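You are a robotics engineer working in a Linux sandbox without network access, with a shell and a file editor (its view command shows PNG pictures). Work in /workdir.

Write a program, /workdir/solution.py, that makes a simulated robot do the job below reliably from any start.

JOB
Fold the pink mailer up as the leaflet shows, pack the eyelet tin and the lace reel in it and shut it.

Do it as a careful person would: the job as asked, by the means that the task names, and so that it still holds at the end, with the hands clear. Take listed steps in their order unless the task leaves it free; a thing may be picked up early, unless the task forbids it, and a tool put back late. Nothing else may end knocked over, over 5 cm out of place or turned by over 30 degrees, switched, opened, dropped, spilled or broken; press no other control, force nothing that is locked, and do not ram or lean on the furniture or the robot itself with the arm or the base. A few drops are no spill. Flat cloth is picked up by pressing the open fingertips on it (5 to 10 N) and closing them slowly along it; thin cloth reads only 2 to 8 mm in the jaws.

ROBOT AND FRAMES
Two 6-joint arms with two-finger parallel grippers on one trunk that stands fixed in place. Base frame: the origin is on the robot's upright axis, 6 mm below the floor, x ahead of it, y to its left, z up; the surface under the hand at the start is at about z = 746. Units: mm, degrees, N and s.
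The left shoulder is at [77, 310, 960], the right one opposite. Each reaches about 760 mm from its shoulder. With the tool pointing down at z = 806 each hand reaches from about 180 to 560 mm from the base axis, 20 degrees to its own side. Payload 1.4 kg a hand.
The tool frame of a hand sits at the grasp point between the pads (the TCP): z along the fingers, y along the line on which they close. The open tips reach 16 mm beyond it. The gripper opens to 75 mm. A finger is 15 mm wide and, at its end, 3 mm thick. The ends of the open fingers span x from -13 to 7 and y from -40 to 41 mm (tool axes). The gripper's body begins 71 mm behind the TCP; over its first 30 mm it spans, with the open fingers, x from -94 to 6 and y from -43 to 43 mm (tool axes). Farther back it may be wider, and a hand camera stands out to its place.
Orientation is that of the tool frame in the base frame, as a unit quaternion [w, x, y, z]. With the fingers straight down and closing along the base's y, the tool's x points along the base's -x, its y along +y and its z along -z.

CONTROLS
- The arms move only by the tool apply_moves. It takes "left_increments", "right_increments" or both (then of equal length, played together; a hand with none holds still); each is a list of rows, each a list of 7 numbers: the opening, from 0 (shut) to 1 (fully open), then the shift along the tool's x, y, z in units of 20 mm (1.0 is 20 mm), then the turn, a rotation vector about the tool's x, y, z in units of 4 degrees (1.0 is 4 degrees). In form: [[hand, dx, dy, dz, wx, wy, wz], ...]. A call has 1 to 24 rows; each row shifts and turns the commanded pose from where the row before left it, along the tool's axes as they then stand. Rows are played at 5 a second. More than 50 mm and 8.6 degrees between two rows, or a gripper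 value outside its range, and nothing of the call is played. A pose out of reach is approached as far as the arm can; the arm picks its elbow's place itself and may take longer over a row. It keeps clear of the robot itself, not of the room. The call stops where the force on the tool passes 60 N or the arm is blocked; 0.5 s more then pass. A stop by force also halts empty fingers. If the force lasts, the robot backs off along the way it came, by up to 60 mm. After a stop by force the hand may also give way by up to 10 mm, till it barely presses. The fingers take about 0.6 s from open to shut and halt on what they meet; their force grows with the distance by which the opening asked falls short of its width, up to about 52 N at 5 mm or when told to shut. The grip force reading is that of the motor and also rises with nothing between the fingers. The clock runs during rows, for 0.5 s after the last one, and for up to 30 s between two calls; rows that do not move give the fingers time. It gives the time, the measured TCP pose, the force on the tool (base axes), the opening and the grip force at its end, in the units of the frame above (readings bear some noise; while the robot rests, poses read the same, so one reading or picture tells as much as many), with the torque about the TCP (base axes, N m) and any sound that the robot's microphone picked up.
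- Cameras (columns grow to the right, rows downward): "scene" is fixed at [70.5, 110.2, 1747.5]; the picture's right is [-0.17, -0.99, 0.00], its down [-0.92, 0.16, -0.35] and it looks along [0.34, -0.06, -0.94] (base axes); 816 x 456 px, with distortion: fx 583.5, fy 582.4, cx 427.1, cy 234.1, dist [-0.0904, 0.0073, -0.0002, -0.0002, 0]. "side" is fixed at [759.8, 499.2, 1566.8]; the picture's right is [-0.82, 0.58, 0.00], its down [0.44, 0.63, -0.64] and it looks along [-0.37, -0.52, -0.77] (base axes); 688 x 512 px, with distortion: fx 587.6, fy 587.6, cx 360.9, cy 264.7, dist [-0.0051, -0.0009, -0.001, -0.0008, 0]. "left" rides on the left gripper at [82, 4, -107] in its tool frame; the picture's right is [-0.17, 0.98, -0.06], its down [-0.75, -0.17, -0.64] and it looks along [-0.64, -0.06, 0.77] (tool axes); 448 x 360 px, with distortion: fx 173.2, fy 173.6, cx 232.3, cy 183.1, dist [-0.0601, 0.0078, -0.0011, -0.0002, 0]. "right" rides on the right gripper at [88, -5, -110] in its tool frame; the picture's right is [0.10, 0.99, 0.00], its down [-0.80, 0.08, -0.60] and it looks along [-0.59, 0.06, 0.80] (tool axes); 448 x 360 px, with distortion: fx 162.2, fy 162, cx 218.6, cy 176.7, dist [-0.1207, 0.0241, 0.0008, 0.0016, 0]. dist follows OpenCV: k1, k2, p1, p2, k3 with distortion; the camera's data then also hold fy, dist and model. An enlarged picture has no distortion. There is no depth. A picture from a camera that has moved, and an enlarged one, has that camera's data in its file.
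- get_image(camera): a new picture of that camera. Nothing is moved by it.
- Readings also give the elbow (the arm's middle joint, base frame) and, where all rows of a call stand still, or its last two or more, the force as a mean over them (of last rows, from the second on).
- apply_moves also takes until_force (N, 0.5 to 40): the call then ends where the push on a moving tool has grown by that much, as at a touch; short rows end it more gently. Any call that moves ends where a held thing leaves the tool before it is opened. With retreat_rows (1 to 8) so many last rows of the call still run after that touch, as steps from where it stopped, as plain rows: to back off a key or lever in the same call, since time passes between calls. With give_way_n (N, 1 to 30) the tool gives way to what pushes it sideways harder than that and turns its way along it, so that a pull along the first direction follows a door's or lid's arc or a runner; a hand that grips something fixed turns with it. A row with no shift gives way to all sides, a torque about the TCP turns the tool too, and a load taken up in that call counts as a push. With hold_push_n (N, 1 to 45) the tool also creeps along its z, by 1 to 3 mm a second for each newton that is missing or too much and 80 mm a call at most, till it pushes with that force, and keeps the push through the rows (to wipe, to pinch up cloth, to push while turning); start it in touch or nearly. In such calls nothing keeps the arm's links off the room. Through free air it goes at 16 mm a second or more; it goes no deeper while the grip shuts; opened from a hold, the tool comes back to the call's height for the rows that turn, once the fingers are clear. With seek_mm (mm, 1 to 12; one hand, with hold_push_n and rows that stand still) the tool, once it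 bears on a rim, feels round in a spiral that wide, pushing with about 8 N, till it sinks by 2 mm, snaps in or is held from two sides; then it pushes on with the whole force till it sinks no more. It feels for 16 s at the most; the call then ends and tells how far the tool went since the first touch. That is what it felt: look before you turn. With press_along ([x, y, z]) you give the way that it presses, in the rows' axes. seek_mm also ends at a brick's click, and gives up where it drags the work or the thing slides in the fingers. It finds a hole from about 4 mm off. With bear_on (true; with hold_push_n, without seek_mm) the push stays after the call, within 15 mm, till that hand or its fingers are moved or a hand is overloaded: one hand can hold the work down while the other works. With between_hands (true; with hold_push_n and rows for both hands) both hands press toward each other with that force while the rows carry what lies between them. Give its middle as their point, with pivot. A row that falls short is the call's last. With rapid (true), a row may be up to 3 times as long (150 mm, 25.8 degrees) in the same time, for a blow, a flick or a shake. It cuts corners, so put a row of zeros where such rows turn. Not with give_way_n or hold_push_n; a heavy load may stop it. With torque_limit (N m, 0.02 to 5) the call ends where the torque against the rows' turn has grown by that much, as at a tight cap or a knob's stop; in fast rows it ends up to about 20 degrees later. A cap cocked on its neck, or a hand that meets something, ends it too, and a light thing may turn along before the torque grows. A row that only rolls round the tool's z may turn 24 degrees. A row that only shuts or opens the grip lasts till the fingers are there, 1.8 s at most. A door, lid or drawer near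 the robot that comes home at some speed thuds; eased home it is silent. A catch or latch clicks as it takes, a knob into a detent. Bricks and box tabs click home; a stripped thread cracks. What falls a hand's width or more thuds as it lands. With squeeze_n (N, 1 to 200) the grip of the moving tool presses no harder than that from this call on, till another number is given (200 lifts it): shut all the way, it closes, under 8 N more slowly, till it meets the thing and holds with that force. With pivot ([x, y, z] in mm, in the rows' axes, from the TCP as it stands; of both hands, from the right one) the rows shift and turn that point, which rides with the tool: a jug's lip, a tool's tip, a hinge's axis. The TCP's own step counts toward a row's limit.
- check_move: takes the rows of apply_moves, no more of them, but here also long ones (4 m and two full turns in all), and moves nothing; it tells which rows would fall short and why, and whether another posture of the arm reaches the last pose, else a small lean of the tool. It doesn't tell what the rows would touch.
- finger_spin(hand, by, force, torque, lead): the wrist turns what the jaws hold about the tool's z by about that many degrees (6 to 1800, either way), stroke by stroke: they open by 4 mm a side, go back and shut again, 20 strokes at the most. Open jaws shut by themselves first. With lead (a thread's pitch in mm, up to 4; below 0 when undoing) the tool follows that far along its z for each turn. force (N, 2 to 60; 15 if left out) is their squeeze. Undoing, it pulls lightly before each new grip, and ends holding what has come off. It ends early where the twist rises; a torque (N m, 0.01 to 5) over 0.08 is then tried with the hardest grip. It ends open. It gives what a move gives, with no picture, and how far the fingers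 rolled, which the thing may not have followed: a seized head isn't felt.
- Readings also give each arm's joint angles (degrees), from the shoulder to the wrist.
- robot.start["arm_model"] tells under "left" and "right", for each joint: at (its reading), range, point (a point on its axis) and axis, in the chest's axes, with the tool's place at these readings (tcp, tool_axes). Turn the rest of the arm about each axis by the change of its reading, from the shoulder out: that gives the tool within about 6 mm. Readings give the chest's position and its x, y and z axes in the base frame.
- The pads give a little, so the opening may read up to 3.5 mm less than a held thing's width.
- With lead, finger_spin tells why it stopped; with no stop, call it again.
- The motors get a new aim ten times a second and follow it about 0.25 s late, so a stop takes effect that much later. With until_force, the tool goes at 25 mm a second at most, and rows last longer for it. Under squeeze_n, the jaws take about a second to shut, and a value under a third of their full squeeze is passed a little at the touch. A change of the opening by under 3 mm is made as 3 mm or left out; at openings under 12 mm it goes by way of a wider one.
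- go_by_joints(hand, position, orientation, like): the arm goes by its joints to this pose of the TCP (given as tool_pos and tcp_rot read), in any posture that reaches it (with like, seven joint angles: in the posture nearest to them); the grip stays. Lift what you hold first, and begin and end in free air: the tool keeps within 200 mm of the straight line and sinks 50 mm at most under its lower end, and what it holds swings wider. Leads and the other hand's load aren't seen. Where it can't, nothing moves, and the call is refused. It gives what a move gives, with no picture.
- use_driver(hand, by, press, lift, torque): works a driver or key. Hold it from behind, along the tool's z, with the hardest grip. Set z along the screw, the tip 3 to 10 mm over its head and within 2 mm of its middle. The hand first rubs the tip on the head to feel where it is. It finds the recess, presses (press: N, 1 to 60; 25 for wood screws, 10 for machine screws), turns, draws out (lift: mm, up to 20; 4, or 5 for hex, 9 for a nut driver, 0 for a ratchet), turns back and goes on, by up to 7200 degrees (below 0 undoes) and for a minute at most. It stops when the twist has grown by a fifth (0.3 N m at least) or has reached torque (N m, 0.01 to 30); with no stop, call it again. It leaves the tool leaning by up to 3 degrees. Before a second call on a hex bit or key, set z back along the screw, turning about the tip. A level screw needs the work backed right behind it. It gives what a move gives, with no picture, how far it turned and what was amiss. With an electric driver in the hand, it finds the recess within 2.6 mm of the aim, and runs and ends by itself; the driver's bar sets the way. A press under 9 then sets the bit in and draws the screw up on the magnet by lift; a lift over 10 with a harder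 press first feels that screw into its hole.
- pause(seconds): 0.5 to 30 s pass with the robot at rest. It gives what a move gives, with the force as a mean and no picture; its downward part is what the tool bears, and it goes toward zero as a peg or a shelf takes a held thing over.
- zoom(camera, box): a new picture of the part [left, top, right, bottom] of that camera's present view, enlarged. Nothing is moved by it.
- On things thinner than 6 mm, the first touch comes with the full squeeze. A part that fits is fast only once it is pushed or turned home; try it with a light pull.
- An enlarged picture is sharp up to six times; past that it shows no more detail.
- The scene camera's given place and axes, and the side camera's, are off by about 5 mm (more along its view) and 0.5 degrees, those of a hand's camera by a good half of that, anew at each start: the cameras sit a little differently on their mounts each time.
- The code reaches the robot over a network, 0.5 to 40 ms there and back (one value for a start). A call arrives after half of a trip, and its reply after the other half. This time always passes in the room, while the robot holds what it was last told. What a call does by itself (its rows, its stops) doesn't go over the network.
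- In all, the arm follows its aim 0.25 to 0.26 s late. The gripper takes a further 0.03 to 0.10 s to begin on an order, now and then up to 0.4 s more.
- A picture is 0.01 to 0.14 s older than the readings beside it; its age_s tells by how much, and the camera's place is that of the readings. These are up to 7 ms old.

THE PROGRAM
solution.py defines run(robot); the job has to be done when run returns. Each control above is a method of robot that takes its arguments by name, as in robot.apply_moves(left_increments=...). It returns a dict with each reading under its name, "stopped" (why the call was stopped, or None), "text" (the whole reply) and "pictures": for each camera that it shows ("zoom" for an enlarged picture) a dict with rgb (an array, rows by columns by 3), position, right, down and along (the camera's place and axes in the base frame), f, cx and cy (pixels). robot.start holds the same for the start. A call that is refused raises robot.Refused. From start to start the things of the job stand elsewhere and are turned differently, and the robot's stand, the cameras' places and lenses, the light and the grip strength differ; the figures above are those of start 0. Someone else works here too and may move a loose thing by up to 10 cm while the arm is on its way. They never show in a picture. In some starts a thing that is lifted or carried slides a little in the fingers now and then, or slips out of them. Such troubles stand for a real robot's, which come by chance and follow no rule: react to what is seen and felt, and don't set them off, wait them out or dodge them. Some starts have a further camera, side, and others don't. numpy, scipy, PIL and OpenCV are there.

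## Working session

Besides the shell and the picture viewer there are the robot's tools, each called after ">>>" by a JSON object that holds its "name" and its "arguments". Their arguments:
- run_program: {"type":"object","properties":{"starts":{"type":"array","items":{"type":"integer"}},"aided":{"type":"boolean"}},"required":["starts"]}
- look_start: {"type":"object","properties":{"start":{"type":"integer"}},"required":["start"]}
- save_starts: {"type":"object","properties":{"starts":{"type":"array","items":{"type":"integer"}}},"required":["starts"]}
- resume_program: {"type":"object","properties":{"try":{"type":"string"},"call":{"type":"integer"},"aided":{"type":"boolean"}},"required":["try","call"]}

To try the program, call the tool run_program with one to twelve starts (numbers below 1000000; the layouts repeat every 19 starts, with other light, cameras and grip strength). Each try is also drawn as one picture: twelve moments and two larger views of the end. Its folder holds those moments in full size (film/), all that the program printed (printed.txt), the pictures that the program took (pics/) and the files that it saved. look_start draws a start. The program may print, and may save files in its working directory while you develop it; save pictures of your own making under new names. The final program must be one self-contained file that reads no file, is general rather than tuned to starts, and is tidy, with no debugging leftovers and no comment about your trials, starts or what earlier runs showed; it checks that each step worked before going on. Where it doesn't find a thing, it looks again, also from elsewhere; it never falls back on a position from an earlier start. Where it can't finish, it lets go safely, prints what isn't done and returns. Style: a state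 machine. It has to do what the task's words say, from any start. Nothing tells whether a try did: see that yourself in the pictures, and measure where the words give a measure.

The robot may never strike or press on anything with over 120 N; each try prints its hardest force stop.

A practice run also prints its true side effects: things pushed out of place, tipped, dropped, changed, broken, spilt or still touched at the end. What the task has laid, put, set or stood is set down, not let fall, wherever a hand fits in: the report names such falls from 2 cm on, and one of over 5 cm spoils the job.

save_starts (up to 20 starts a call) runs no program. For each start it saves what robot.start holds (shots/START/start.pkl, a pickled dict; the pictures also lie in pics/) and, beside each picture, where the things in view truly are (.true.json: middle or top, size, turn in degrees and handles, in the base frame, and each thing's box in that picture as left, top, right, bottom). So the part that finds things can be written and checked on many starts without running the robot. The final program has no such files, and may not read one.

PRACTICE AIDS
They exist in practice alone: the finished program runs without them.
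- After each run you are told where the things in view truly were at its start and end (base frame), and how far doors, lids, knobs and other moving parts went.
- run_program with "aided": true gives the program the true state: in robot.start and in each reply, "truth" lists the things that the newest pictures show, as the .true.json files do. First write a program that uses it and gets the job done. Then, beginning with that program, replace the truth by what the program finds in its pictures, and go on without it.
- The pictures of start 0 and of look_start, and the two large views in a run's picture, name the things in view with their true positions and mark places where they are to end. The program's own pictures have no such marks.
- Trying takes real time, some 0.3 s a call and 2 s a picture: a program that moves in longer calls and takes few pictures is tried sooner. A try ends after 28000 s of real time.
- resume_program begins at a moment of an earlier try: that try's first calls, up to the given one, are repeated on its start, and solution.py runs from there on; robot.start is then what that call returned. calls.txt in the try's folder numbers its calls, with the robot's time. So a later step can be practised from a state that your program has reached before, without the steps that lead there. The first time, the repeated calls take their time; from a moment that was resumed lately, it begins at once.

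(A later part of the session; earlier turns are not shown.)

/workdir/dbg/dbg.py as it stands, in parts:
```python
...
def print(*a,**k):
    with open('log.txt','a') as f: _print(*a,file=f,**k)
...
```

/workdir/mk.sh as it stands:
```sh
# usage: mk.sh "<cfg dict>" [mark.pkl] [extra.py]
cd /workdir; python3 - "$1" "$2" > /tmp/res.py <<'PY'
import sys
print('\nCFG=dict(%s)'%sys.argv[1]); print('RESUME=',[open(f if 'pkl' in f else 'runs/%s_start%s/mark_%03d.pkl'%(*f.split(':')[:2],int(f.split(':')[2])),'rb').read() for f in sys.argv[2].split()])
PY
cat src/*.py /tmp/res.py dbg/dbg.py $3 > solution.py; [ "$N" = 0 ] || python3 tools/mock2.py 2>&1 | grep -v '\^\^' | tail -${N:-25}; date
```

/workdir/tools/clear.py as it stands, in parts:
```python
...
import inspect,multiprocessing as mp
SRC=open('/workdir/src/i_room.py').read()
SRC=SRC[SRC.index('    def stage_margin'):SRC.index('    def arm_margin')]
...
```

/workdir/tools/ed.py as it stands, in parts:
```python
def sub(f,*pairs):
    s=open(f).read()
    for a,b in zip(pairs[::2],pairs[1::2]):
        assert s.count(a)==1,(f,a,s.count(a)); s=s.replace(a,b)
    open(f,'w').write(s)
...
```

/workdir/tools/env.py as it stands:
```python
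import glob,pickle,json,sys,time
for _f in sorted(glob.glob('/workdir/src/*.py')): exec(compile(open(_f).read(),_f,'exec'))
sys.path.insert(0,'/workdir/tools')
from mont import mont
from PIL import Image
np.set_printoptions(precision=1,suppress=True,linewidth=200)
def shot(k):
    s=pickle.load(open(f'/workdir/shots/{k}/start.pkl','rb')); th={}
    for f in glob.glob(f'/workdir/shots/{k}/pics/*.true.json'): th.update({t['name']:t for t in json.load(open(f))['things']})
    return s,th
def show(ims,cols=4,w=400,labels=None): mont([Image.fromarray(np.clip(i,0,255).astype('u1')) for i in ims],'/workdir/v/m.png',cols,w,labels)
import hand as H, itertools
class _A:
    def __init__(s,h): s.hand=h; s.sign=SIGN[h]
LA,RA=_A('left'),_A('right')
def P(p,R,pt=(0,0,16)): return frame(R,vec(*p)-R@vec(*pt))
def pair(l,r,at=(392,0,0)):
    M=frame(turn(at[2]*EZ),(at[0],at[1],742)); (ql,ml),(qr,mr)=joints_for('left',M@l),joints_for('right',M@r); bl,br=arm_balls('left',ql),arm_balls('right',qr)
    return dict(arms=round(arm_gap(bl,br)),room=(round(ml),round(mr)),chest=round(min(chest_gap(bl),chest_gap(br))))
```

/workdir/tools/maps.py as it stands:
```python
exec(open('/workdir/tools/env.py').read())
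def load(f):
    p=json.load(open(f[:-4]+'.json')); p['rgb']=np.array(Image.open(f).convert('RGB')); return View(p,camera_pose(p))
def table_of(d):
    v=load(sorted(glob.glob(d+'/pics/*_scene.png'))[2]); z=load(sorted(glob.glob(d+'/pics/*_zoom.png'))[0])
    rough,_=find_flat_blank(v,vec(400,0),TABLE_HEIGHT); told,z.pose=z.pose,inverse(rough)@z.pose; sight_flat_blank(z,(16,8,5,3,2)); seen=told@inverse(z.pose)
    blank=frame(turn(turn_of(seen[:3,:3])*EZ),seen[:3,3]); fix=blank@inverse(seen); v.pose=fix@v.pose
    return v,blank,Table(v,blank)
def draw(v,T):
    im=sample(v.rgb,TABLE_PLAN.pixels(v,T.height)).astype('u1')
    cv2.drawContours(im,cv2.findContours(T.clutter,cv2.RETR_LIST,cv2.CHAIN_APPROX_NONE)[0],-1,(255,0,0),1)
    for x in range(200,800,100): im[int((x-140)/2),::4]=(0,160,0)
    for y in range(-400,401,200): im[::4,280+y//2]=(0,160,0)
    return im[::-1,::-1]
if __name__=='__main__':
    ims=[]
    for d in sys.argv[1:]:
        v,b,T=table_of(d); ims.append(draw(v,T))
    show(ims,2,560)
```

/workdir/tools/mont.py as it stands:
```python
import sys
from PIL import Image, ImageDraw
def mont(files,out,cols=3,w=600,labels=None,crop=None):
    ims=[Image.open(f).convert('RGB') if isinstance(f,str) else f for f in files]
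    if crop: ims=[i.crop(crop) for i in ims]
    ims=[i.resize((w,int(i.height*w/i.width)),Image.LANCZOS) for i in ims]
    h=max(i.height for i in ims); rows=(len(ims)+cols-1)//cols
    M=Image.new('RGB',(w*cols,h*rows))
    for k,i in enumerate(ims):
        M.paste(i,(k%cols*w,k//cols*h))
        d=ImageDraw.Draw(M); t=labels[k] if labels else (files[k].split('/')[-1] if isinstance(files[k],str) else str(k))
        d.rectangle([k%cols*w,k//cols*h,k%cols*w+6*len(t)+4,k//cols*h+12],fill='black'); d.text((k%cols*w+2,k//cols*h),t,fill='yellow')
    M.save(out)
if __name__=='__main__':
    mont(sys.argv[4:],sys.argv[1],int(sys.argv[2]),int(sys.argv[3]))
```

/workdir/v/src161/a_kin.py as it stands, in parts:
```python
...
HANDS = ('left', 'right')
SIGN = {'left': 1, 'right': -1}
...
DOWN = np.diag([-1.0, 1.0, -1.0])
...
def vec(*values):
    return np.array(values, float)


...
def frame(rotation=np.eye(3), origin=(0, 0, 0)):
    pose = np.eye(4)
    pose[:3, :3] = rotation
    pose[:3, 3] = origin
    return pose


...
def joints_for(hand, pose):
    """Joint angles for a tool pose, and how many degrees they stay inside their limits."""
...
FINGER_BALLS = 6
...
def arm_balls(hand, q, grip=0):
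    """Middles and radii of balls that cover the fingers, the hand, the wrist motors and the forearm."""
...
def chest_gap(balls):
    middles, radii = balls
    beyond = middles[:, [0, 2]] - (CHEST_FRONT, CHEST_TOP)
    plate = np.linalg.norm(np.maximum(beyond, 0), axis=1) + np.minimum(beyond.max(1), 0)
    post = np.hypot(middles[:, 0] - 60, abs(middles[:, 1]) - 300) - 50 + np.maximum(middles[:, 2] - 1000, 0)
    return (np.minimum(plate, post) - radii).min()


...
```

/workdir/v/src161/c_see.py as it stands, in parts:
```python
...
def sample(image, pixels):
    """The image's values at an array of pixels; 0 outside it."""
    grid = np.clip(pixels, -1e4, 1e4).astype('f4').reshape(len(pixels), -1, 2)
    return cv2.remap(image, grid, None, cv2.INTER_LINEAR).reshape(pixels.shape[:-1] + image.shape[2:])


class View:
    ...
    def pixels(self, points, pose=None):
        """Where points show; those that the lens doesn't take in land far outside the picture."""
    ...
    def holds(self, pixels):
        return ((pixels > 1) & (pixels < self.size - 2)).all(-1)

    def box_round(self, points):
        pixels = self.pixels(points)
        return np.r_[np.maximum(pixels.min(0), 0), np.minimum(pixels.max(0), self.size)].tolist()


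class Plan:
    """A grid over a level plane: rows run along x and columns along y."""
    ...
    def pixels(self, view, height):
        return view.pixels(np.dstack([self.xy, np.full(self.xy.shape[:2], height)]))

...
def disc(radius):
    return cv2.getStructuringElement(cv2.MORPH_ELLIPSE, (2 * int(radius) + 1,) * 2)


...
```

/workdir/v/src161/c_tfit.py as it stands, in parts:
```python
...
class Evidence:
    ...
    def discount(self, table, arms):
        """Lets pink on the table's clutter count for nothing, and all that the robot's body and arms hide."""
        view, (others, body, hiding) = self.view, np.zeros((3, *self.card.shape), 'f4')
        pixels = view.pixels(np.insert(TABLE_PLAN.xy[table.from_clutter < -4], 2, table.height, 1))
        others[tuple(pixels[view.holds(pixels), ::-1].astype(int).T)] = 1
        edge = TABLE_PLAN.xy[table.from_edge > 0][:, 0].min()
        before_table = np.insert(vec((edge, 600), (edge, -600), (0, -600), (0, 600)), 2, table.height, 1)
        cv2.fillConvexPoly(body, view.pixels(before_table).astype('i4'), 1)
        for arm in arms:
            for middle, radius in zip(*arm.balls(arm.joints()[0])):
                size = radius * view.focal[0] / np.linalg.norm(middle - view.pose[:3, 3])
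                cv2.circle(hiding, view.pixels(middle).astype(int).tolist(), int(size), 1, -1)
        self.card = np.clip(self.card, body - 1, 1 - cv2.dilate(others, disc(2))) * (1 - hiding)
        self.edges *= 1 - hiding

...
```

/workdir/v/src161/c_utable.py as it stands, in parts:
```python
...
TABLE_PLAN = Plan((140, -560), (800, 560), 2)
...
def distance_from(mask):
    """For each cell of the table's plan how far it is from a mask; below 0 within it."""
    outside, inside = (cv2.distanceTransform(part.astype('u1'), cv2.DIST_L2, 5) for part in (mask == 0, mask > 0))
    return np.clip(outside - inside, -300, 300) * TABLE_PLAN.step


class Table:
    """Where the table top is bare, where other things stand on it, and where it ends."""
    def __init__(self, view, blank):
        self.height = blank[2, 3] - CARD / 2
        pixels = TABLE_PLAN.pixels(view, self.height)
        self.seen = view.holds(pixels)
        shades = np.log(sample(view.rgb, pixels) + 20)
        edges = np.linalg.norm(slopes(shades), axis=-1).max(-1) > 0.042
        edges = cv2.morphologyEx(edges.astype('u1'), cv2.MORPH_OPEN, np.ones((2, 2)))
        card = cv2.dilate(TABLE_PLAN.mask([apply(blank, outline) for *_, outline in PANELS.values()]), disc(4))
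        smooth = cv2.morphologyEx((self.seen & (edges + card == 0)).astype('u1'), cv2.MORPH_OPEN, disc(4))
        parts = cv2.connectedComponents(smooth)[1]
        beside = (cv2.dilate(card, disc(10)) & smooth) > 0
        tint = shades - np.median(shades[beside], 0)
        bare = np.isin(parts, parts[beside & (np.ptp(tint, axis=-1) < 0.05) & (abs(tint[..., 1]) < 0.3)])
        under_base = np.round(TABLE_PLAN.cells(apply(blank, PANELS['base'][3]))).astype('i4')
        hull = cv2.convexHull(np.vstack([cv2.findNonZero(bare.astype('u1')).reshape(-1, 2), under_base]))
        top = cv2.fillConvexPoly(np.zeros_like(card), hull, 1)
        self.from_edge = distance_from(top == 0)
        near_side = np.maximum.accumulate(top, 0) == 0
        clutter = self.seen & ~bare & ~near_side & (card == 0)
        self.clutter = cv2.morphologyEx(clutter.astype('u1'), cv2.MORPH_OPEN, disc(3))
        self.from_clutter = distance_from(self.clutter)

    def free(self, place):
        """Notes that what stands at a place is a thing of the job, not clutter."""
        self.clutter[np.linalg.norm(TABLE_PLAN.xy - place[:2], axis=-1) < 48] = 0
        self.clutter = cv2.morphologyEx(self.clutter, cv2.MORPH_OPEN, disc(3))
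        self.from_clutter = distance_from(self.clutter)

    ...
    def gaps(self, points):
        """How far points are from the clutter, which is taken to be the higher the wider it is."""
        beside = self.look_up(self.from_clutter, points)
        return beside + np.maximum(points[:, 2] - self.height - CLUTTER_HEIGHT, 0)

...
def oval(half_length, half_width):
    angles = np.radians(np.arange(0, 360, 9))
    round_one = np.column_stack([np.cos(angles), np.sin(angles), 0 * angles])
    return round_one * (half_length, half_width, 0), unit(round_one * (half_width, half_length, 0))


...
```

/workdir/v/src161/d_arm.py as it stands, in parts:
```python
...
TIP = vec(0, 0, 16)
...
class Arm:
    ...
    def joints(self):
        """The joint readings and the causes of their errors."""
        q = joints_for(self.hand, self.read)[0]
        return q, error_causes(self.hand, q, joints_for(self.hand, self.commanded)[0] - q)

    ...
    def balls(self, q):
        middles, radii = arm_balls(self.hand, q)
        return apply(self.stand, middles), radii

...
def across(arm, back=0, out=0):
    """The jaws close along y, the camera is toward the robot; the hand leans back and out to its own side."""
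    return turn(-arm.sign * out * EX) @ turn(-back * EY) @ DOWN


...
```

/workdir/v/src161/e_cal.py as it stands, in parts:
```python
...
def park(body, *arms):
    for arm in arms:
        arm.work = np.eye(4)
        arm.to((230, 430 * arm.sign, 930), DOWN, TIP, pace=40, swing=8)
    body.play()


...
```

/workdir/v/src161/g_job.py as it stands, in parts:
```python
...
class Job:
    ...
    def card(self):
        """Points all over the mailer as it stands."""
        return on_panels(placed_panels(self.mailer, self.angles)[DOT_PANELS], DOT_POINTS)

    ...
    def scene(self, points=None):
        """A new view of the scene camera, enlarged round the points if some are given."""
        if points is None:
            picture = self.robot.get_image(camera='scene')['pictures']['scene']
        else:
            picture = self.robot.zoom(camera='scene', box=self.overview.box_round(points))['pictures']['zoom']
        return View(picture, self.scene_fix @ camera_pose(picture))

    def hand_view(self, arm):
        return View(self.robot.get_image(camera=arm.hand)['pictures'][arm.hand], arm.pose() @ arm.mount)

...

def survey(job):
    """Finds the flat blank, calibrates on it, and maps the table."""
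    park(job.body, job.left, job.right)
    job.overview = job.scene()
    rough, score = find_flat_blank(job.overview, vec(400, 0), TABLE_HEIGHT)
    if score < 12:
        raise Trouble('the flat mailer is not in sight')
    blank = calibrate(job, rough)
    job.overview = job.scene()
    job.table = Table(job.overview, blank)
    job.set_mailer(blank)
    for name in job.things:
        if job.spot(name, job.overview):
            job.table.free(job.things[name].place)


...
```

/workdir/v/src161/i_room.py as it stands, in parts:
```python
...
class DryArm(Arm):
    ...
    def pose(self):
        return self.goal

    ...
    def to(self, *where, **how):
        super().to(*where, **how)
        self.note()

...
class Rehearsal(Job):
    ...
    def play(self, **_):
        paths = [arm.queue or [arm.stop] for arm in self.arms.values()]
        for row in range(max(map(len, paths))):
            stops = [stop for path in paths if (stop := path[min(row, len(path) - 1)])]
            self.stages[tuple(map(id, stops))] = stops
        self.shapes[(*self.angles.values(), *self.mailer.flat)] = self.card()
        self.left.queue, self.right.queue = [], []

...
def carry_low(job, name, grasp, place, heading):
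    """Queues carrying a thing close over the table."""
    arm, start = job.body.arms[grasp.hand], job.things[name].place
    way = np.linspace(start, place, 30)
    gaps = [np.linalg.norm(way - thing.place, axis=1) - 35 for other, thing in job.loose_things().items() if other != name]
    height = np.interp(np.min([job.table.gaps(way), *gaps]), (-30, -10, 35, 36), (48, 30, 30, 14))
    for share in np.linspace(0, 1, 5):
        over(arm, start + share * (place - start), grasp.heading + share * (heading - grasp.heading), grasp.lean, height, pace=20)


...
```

View /workdir/v/maps.png

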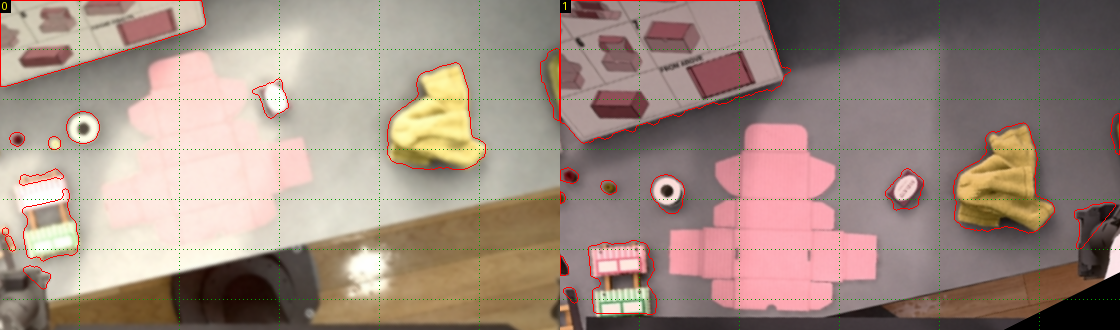

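View /workdir/v/m.png

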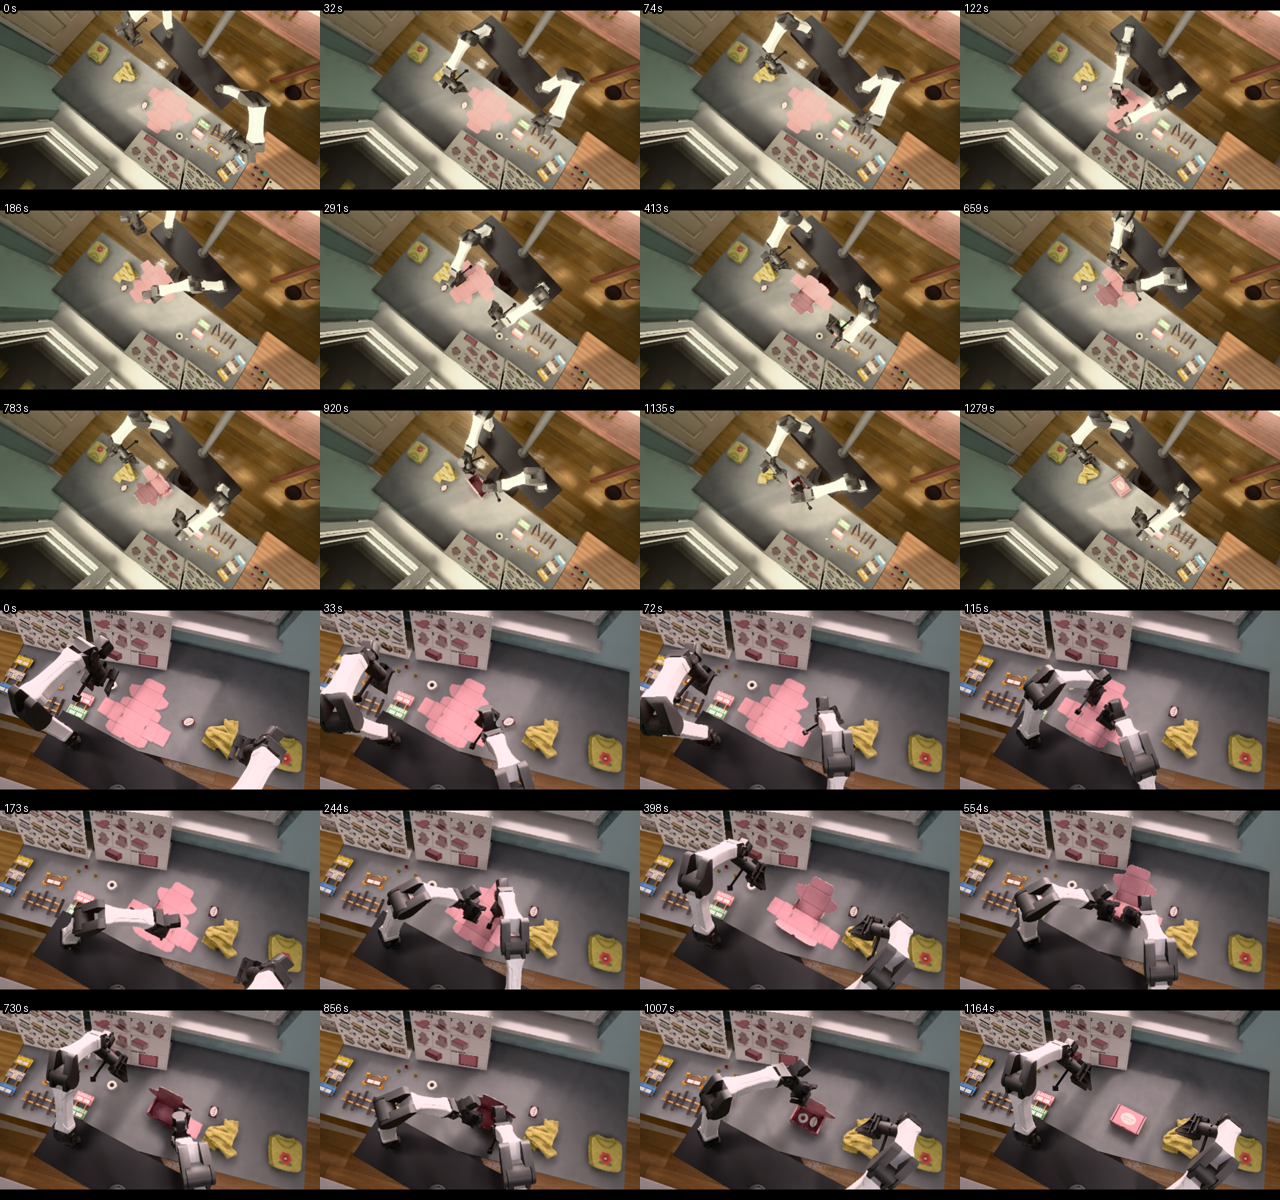

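```bash
cd /workdir && cat > tools/shirt.py <<'E'
__name__='x'; exec(open('/workdir/tools/maps.py').read())
P=Plan((250,-400),(650,0),2)
for d in sys.argv[1:]:
    t={int(l.split()[0]):l.split()[1] for l in open(d+'/calls.txt') if l[0].isdigit()}; ims=[]; lab=[]
    for f in sorted(glob.glob(d+'/pics/*_zoom.png')):
        n=int(f[-12:-9])
        if 500<float(t[n])<900:
            v=load(f); ims.append(sample(v.rgb,P.pixels(v,750))[::-1,::-1]); lab.append('%d %s'%(n,t[n]))
    globals().setdefault('A',[]).extend(ims[:14]); globals().setdefault('L',[]).extend(lab[:14])
show(A,7,180,L)
E
python3 tools/shirt.py runs/163_start348 runs/163_start355; sed -n '/^def lift_side_wall/,/^def stand_outer_wall/p;/^def hold_back_wall/,/^def press_on_side_wall/p' src/h_fold.py
```

```text
def lift_side_wall(job, arm):
    """Tilts the mailer to get a finger under its side wall, stands that up and creases its top."""
    body, holder, s = job.body, job.other(arm), arm.sign
    spot, finger = vec(-28, 161 * s, -CARD / 2), vec(6.5, -2 * s, 16)
    hold_front_wall(job, holder)
    held = inverse(job.mailer) @ holder.goal
    tilted = about(vec(0, -205 * s, 0), 10 * s * EX) @ held
    holder.to(apply(tilted, holder.point), tilted[:3, :3], swing=2)
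    under = vec(spot[0], 178 * s, 32)
    arm.to(under + (0, 50 * s, 70), across(arm, 20, 45), finger, 0, pace=40)
    arm.to(under + (0, 45 * s, 8))
    body.play()
    arm.to(under, pace=10)
    body.play()
    holder.to(apply(held, holder.point), held[:3, :3], rows=8)
    holder.to(force=-8 * EZ, rows=2)
    arm.to(apply(inner_wall(arm, 55, 0, 0), spot), rows=8, force=(0, -0.7 * s, 0.5))
    for outer in (67, 79, 90):
        arm.to(apply(inner_wall(arm, outer, 0, 0), spot), across(arm, 20, 45 - (outer - 55) / 2), force=-1.5 * s * EY)
    brace(holder, arm)
    body.play()
    for top in range(10, 101, 15):
        follow(job, arm, holder)
        pose = inner_wall(arm, 90, top, 10)
        arm.to(apply(pose, spot), force=4 * pose[:3, 2] - s * EY, rows=2)
        brace(holder, arm)
        if top % 30 == 10:
            body.play()
    body.pause(SETTING_TIME)
    for angle in (80, 65, 50, 40):
        arm.to(apply(inner_wall(arm, angle, angle, 0), spot), pace=15)
        brace(holder, arm)
    arm.by((0, 25 * s, 40))
    job.stand_back(arm)
    body.play()
    leave_pinch(holder)
    job.angles.update({arm.hand + ' outer': 50, arm.hand + ' top': 50, arm.hand + ' inner': 5})


def stand_outer_wall(job, arm, spot, back):
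def hold_back_wall(job, holder, angle):
    """Holds the back wall up by its ear, and swings that out a little to make room for the other arm."""
    swing_back_wall(job, holder, job.angles['back'] - 38, 89)
    turn_held(holder, (49, 75 * holder.sign, 0), -16 * holder.sign * EZ)
    job.body.play()
    job.glance(holder)
    reached = job.angles['back'] + job.angles['lid'] / 2
    if reached < 74:
        raise Trouble('the back wall has not come upright')
    turn_held(holder, (49, 0, 0), -np.clip(angle - reached, -10, 5) * EY)


def lock_side_wall(job, arm):
    """The other hand holds the back wall up or, where a locked side wall already does that, the front wall."""
    holder, s, short = job.other(arm), arm.sign, 7 if job.failures else 3
    if first := job.angles[holder.hand + ' outer'] < 80:
        hold_back_wall(job, holder, 89 - short)
    else:
        hold_front_wall(job, holder)
    job.clicked.discard(arm.hand)
    job.body.news = ''
    roll_side_wall(job, arm)
    if first:
        turn_held(holder, (49, 0, 0), -short * EY)
        job.angles['back'] = 89
    close_side_wall(job, arm)
    (push_tab_in if job.failures else draw_tab_in)(job, arm)
    for grip, height in ((36, 12), (50, 25), (74, 50), (74, 85)):
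        arm.to((-12, 85 * s, height), across(arm, 25 + height / 12, height / 5), (6.5, s * grip / 2, 16), grip, pace=10, rows=2)
    arm.by((0, 60 * s, 40))
    job.stand_back(arm)
    job.body.play()
    heard_click(job, arm)
    leave_pinch(holder)
    job.angles.update({arm.hand + ' outer': 90, arm.hand + ' top': 87, arm.hand + ' inner': 93})


def press_on_side_wall(job, arm, force):
Traceback (most recent call last):
  File "/workdir/tools/shirt.py", line 7, in <module>
    if 500<float(t[n])<900:
                 ~^^^
KeyError: 545
```

View /workdir/v/m.png

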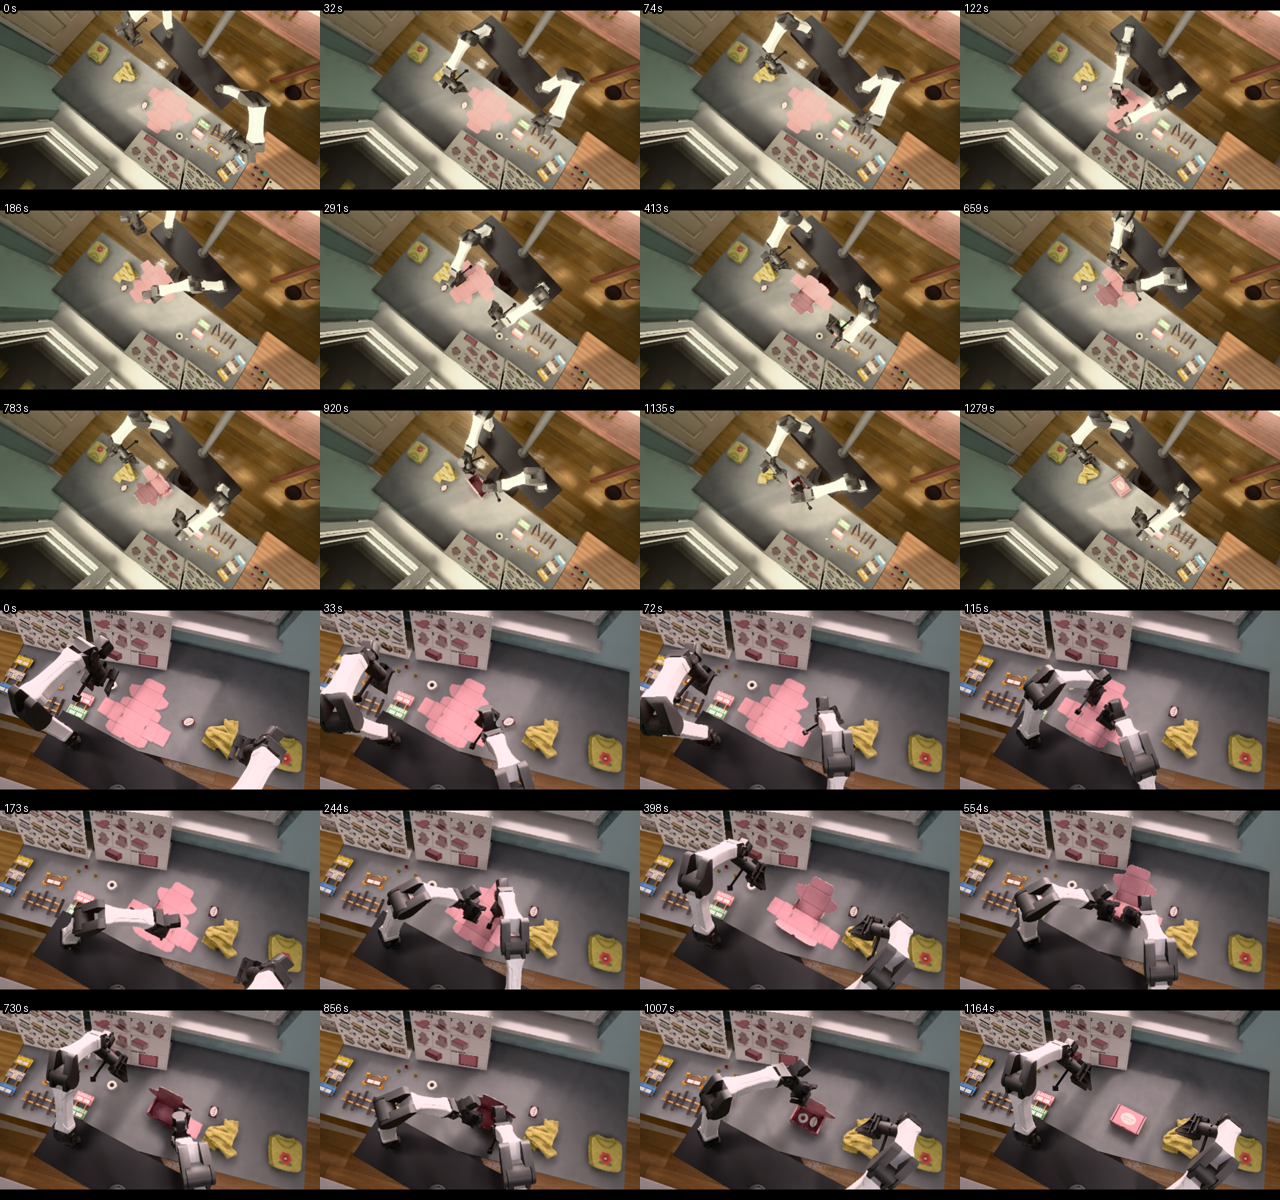

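```bash
cd /workdir; cmp solution.py v/solution_161.py; sed -i 's/500<float(t\[n\])<900/540<float(t.get(n,0))<860/' tools/shirt.py && rm -f v/m.png && python3 tools/shirt.py runs/163_start348 runs/163_start355
```

```text
(no output)
```

View /workdir/v/m.png

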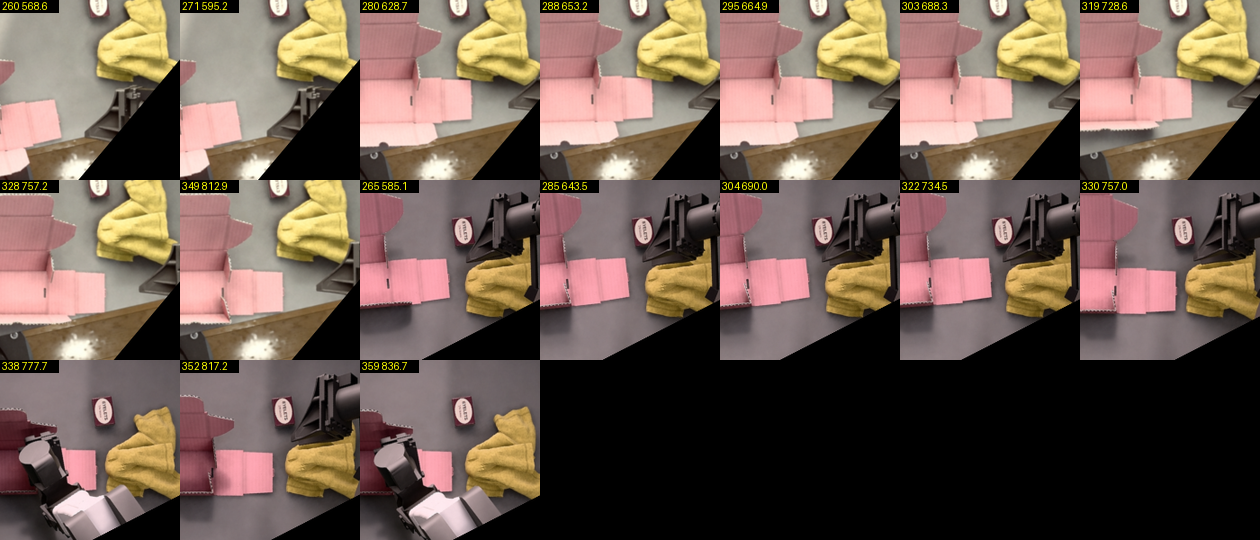

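```bash
cd /workdir && sed -i 's/540<float(t.get(n,0))<860/n>(385 if "348" in d else 355)/; s/:14\]/:7]/g' tools/shirt.py && rm -f v/m.png && python3 tools/shirt.py runs/163_start348 runs/163_start355; python3 - <<'E'
exec(open('tools/env.py').read())
import inspect; print([k for k in dir(H) if not k.startswith('_')])
def low(name,p,R,pt,grip):
    T=P(p,R,pt); M=frame(origin=(390,-30,742)); q,_=joints_for('right',M@T); m,r=arm_balls('right',q,grip); m=m-M[:3,3]
    print(name,[(i,m[i].round().tolist(),round(m[i,2]-r[i])) for i in np.argsort(m[:,2]-r)[:7] if m[i,2]-r[i]<60])
low('scoop',(-28,-223,40),across(RA,20,45),(6.5,2,16),0)
low('scoop2',(-28,-178,32),across(RA,20,45),(6.5,2,16),0)
E
```

```text
['CARD', 'CHEST_FRONT', 'CHEST_TOP', 'Counter', 'DOWN', 'EX', 'EY', 'EZ', 'FINGER_BALLS', 'HANDS', 'HAND_BALLS', 'JAW_SIDES', 'JOINT_HIGH', 'JOINT_HOME', 'JOINT_LOW', 'OTHER', 'PANELS', 'Rotation', 'S', 'SIGN', 'SLABS', 'T', 'WRIST', 'about', 'aim', 'apply', 'arm_balls', 'arm_gap', 'at', 'binary_fill_holes', 'both_sides', 'cdist', 'chain', 'chest_gap', 'contextlib', 'cosd', 'cv2', 'frame', 'functools', 'gaps', 'gaussian_filter1d', 'hand_points', 'inverse', 'itertools', 'joints_for', 'least_squares', 'mailer_panels', 'namedtuple', 'np', 'panel_poses', 'poly_dist', 're', 'reach', 'rim_of', 'sind', 'sys', 'turn', 'turn_of', 'unit', 'vec']
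scoop [(np.int64(0), [-24.0, -230.0, 44.0], 37), (np.int64(3), [-24.0, -230.0, 44.0], 37), (np.int64(1), [-21.0, -246.0, 60.0], 43), (np.int64(4), [-21.0, -246.0, 60.0], 43), (np.int64(2), [-19.0, -265.0, 79.0], 51), (np.int64(5), [-19.0, -265.0, 79.0], 51)]
scoop2 [(np.int64(0), [-24.0, -185.0, 36.0], 29), (np.int64(3), [-24.0, -185.0, 36.0], 29), (np.int64(1), [-21.0, -201.0, 52.0], 35), (np.int64(4), [-21.0, -201.0, 52.0], 35), (np.int64(2), [-19.0, -220.0, 71.0], 43), (np.int64(5), [-19.0, -220.0, 71.0], 43), (np.int64(11), [-39.0, -258.0, 79.0], 53)]Traceback (most recent call last):
  File "/workdir/tools/shirt.py", line 8, in <module>
    v=load(f); ims.append(sample(v.rgb,P.pixels(v,750))[::-1,::-1]); lab.append('%d %s'%(n,t[n]))
                                                                                           ~^^^
KeyError: 545
```

View /workdir/v/m.png

```text
The path /workdir/v/m.png does not exist. Please provide a valid path.
```

```bash
cd /workdir && sed -i 's/(n,t\[n\])/(n,t.get(n))/' tools/shirt.py && python3 tools/shirt.py runs/163_start348 runs/163_start355; sed -n '/^def press_on_side_wall/,$p' src/h_fold.py
```

```text
def press_on_side_wall(job, arm, force):
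    """Sets both fingertips on the top of a side wall, a little aside after a failure, and presses.

    They come down by short steps, each of which makes up for the lag after the one before.
    """
    def check(least_height):
        job.body.play()
        if arm.place()[2] < least_height:
            arm.to(arm.place() + (0, 8 * s, 20), rows=2)
            job.body.play()
            raise Trouble(f'the {arm.hand} fingers slipped off the side wall')

    s, lag = arm.sign, 0
    top = vec(-12, s * (75, 73.5, 76.5)[job.failures % 3], 61)
    for out, height in ((5, 22), (0, 14), (0, 7)):
        arm.to(top + lag + (0, s * out, height), pace=8)
        job.body.play()
        lag = arm.lag()
    arm.to(top + lag, force=-EZ, pace=3)
    check(54)
    arm.to(top + lag / 2, force=(0, -s, -force), rows=int(force / 3))
    check(42)


def press_tab_home(job, arm):
    """Seats a side wall's tab in its slot by pressing on the wall's top."""
    holder, beside = job.other(arm), ((-15, 155 * arm.sign, 95), along(arm, 20, 15))
    if held := job.angles[holder.hand + ' outer'] < 20:
        hold_back_wall(job, holder, 89)
    job.body.news = ''
    arm.to(*beside, TIP, 24, pace=40)
    arm.to((-11, 92 * arm.sign, 88), along(arm, 3))
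    press_on_side_wall(job, arm, 32 if job.failures else 24)
    heard_click(job, arm)
    arm.to(rows=3)
    arm.by(15 * EZ, pace=8)
    arm.to(*beside)
    job.stand_back(arm)
    job.body.play()
    if held:
        leave_pinch(holder)
```

View /workdir/v/m.png

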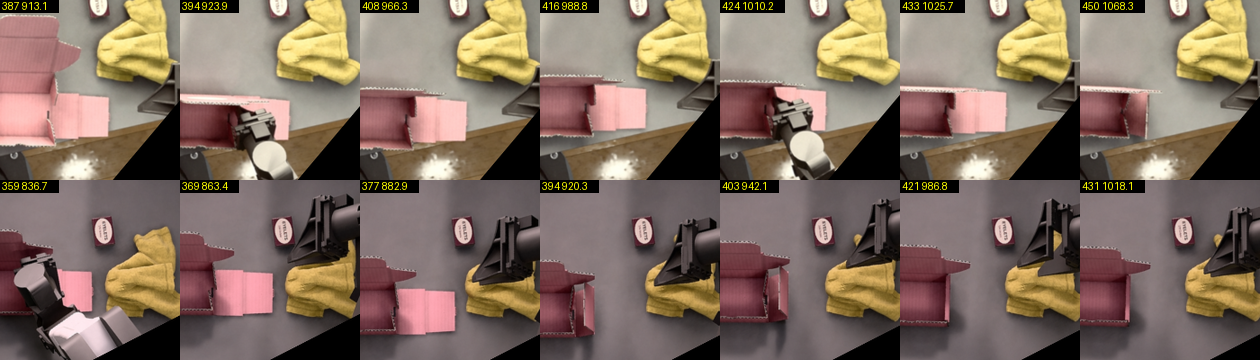

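```bash
cd /workdir && sed -i 's/n>(385 if "348" in d else 355)/n>(470 if "348" in d else 425)/; s/:7\]/:3]/g; s/show(A,7,180/show(A,6,180/' tools/shirt.py && python3 tools/shirt.py runs/163_start348 runs/163_start355
```

```text
(no output)
```

View /workdir/v/m.png

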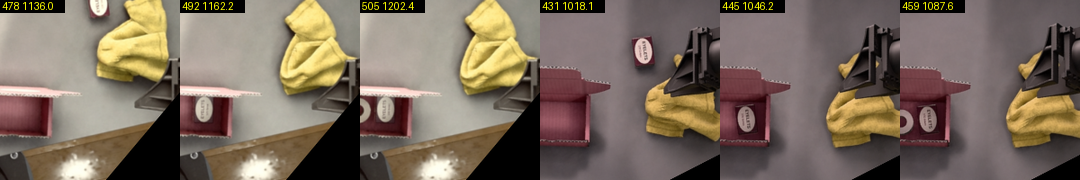

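```bash
cd /workdir && diff -rq src v/src161; python3 - <<'E'
exec(open('tools/ed.py').read())
sub('src/i_room.py','''    """Queues carrying a thing close over the table."""
''','''    """Queues carrying a thing close over the table, higher past other things and highest past wide ones."""
''')
sub('src/i_room.py','''    height = np.interp(np.min([job.table.gaps(way), *gaps]), (-30, -10, 35, 36), (48, 30, 30, 14))
''','''    swept = np.vstack(way[:, None] + oval(45, 45)[0])
    height = 47 if job.table.gaps(swept).min() < -16 else 30 if np.min([job.table.gaps(way), *gaps]) < 36 else 14
''')
sub('src/c_see.py','''    def box_round(self, points):
''','''    def hidden_by(self, middles, radii):
        """The part of the picture that some balls hide."""
        mask = np.zeros_like(self.pink)
        for middle, radius in zip(middles, radii):
            size = radius * self.focal[0] / np.linalg.norm(middle - self.pose[:3, 3])
            cv2.circle(mask, self.pixels(middle).astype(int).tolist(), int(size), 1, -1)
        return mask

    def box_round(self, points):
''')
sub('src/c_tfit.py','''        view, (others, body, hiding) = self.view, np.zeros((3, *self.card.shape), 'f4')
''','''        view, (others, body) = self.view, np.zeros((2, *self.card.shape), 'f4')
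''')
sub('src/c_tfit.py','''        for arm in arms:
            for middle, radius in zip(*arm.balls(arm.joints()[0])):
                size = radius * view.focal[0] / np.linalg.norm(middle - view.pose[:3, 3])
                cv2.circle(hiding, view.pixels(middle).astype(int).tolist(), int(size), 1, -1)
''','''        hiding = np.max([view.hidden_by(*arm.balls(arm.joints()[0])) for arm in arms], 0)
''')
sub('src/c_utable.py','''    def free(self, place):
''','''    def add_view(self, view, fingers):
        """Adds what a hand's camera shows beyond the first view. There, clutter is what has not the table's colour."""
        pixels = TABLE_PLAN.pixels(view, self.height)
        near = np.linalg.norm(TABLE_PLAN.xy - view.pose[:2, 3], axis=-1) < 380
        seen = near & view.holds(pixels) & (sample(cv2.dilate(view.hidden_by(*fingers), disc(6)), pixels) == 0)
        shades = np.log(sample(view.rgb, pixels) + 20)
        alike = np.ptp(shades - np.median(shades[seen & self.bare], 0), axis=-1) < 0.3
        bare = cv2.morphologyEx((seen & alike).astype('u1'), cv2.MORPH_OPEN, disc(4))
        clutter = (seen & ~alike & ~self.seen) * np.maximum.accumulate(bare, 0)
        self.clutter = cv2.morphologyEx(self.clutter | cv2.morphologyEx(clutter, cv2.MORPH_CLOSE, disc(3)), cv2.MORPH_OPEN, disc(3))
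        self.from_clutter = distance_from(self.clutter)

    def free(self, place):
''')
sub('src/c_utable.py',"        bare = np.isin(parts,","        bare = self.bare = np.isin(parts,")
sub('src/g_job.py','''def survey(job):
''','''def map_table(job, blank):
    """Maps the table by the scene camera, and by a hand's camera on a side that the scene camera doesn't take in."""
    view = job.overview = job.scene()
    table = Table(view, blank)
    for arm in (job.left, job.right):
        if not all(view.holds(view.pixels(vec(x, 300 * arm.sign, table.height))) for x in (330, 560)):
            arm.to((400, 140 * arm.sign, table.height + 190), DOWN, TIP, 0, pace=40)
            arm.to()
            job.body.play()
            table.add_view(job.hand_view(arm), [part[:FINGER_BALLS] for part in arm.balls(arm.joints()[0])])
            park(job.body, arm)
    return table


def survey(job):
''')
sub('src/g_job.py','''    job.overview = job.scene()
    job.table = Table(job.overview, blank)
''','''    job.table = map_table(job, blank)
''')
E
cat > tools/addview.py <<'E'
__name__='x'; exec(open('/workdir/tools/maps.py').read())
ims=[]
for a in sys.argv[1:]:
    s,h=a.split(':'); d=glob.glob('runs/1[56][0-9]_start'+s)[-1]; v,b,T=table_of(d); hv=load(f'{d}/pics/000_{h}.png'); k=SIGN[h]
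    cut=TABLE_PLAN.xy[...,1]*k>(170 if k<0 else 260); T.seen&=~cut; T.bare&=~cut; T.clutter[cut]=0
    tip=hv.pose[:3,3]+(85,0,-109); q=joints_for(h,frame(DOWN,tip))[0]; print(a,tip)
    t=time.time(); T.add_view(hv,[p[:FINGER_BALLS] for p in arm_balls(h,q,75)]); print(time.time()-t); ims.append(draw(hv,T))
show(ims,3,420)
for h in HANDS:
    q,r=joints_for(h,frame(DOWN,vec(400,140*SIGN[h],930)-DOWN@TIP)); print(q,r,chest_gap(arm_balls(h,q)))
E
python3 - <<'E'
import json,glob
for h in ('right','left'): print(h,[(f.split('start')[1][:3],[round(x) for x in json.load(open(f))['position'][:2]]) for f in sorted(glob.glob(f'/workdir/runs/1[56][39]_*/pics/000_{h}.json')) if abs(json.load(open(f))['position'][1])<300])
E
```

```text
right [('322', [175, -87]), ('323', [209, -179]), ('325', [228, -248]), ('330', [247, -223]), ('352', [236, -125]), ('354', [227, -258]), ('356', [237, -93]), ('357', [211, -153])]
left [('324', [229, 252]), ('330', [193, 27]), ('333', [263, 209]), ('347', [217, 264]), ('349', [186, 18]), ('350', [212, 273]), ('355', [215, 268]), ('357', [226, 121])]
```

```bash
cd /workdir; rm -f v/m.png; python3 tools/addview.py 322:right 323:right 330:right 352:right 356:right 357:right 350:right 349:left 357:left
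```

```text
322:right [260.4 -87.1 999.1]
0.04530191421508789
323:right [ 293.9 -178.7 1016.6]
0.04446077346801758
330:right [ 332.4 -222.6  941.7]
0.05183768272399902
352:right [ 320.6 -125.4  947.3]
0.04812264442443848
356:right [322.4 -93.2 946.7]
0.05276608467102051
357:right [ 295.7 -153.2  993.1]
0.05061626434326172
350:right [ 390.6 -418.7  944.8]
0.04473376274108887
349:left [271.   18.3 944.6]
0.04325437545776367
357:left [311.  120.9 956.6]
0.04789137840270996
[22.6 33.  69.6 77.4 90.  22.6] 10.646341728520028 258.8231584411841
[22.6 33.  69.6 77.4 90.  22.6] 10.646341728520028 258.8231584411841
```

View /workdir/v/m.png

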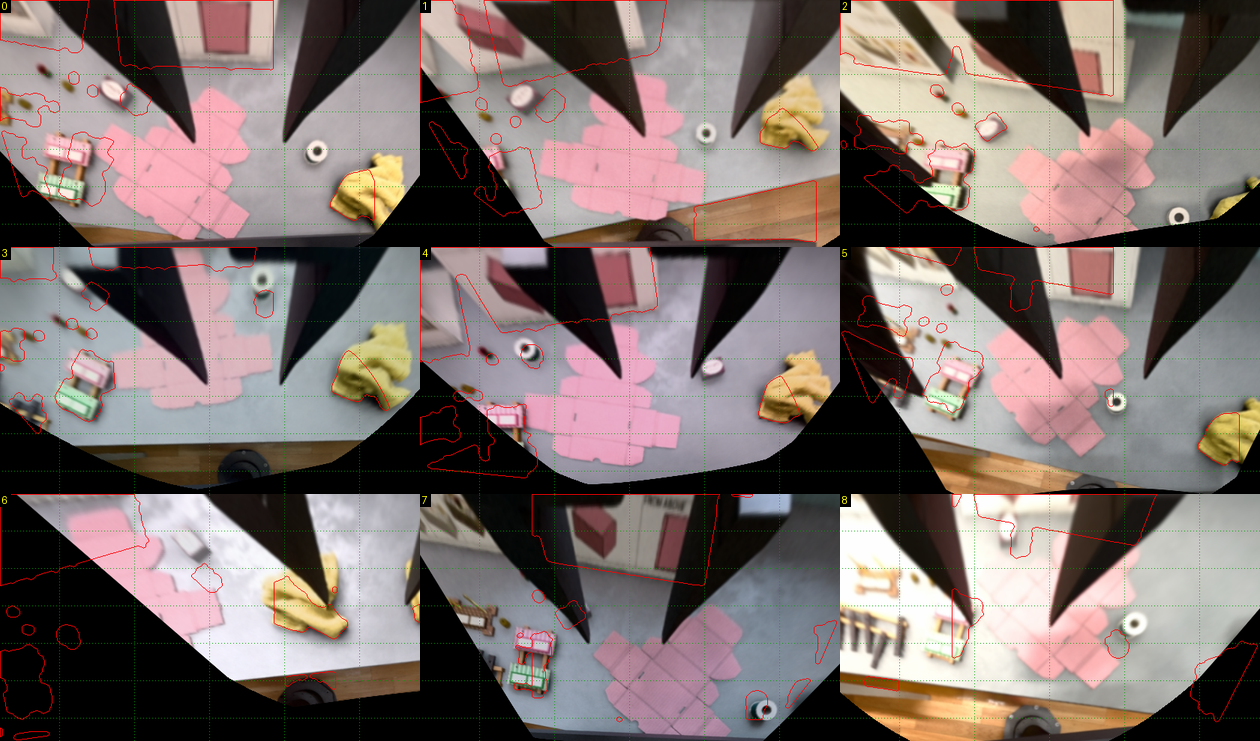

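```bash
cd /workdir && python3 - <<'E'
exec(open('tools/ed.py').read())
sub('src/c_utable.py','''        alike = np.ptp(shades - np.median(shades[seen & self.bare], 0), axis=-1) < 0.3
        bare = cv2.morphologyEx((seen & alike).astype('u1'), cv2.MORPH_OPEN, disc(4))
        clutter = (seen & ~alike & ~self.seen) * np.maximum.accumulate(bare, 0)
        self.clutter = cv2.morphologyEx(self.clutter | cv2.morphologyEx(clutter, cv2.MORPH_CLOSE, disc(3)), cv2.MORPH_OPEN, disc(3))
''','''        tint = shades - np.median(shades[seen & self.bare], 0)
        alike = np.ptp(tint, axis=-1) < 0.3
        bare = cv2.morphologyEx((seen & alike & (abs(tint[..., 1]) < 0.45)).astype('u1'), cv2.MORPH_OPEN, disc(8))
        clutter = cv2.morphologyEx((seen & ~alike & ~self.seen) * np.maximum.accumulate(bare, 0), cv2.MORPH_CLOSE, disc(3))
        self.clutter = cv2.morphologyEx(self.clutter | clutter, cv2.MORPH_OPEN, disc(3))
''')
E
sed -i 's/show(ims,3,420)/show(ims,4,300)/' tools/addview.py; rm -f v/m.png; python3 tools/addview.py 322:right 323:right 325:right 354:right 357:right 350:right 355:left 357:left >/dev/null; cp v/m.png v/maps.png; N=4 bash mk.sh ""; cat src/*.py > solution.py
```

```text
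  warn tuck_flap:2276 lead:1438 {'r lid': 1}
end
left: [] 
mock time 802
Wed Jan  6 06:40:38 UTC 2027
```

View /workdir/v/maps.png

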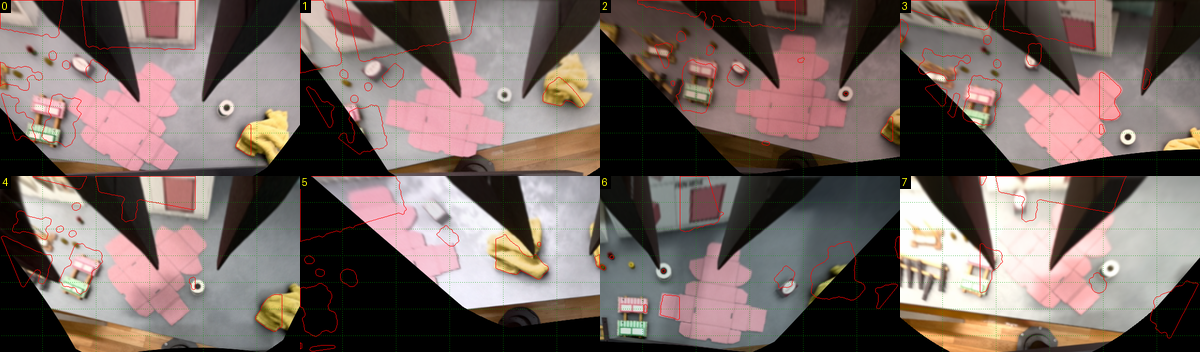

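```bash
cd /workdir && python3 - <<'E'
exec(open('tools/ed.py').read())
s=open('src/c_utable.py').read()
s=s.replace("self.seen = view.holds(pixels)","seen = view.holds(pixels)").replace("(self.seen & (edges","(seen & (edges")
s=s.replace("        clutter = self.seen & ~bare & ~near_side & (card == 0)\n","        clutter, self.unseen = seen & ~bare & ~near_side & (card == 0), ~seen & (card == 0)\n")
s=s.replace("~alike & ~self.seen","~alike & self.unseen")
open('src/c_utable.py','w').write(s)
E
grep -n "\.seen" src/c_utable.py src/i_room.py; grep -n "table\.seen" src/*.py; sed -i 's/T.seen&=~cut/T.unseen|=cut/' tools/addview.py; python3 tools/addview.py 350:right | head -2; N=3 bash mk.sh ""; cat src/*.py > solution.py; cp solution.py v/solution_164.py; rm -rf v/src164; cp -r src v/src164; grep -nE "open\(|pickle|truth|CFG|imwrite" solution.py; diff v/solution_161.py solution.py | grep -c '^>'; awk 'length>132' solution.py | wc -l
```

```text
350:right [ 390.6 -418.7  944.8]
0.047855377197265625
end
left: [] 
mock time 802
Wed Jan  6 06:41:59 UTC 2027
45
0
```

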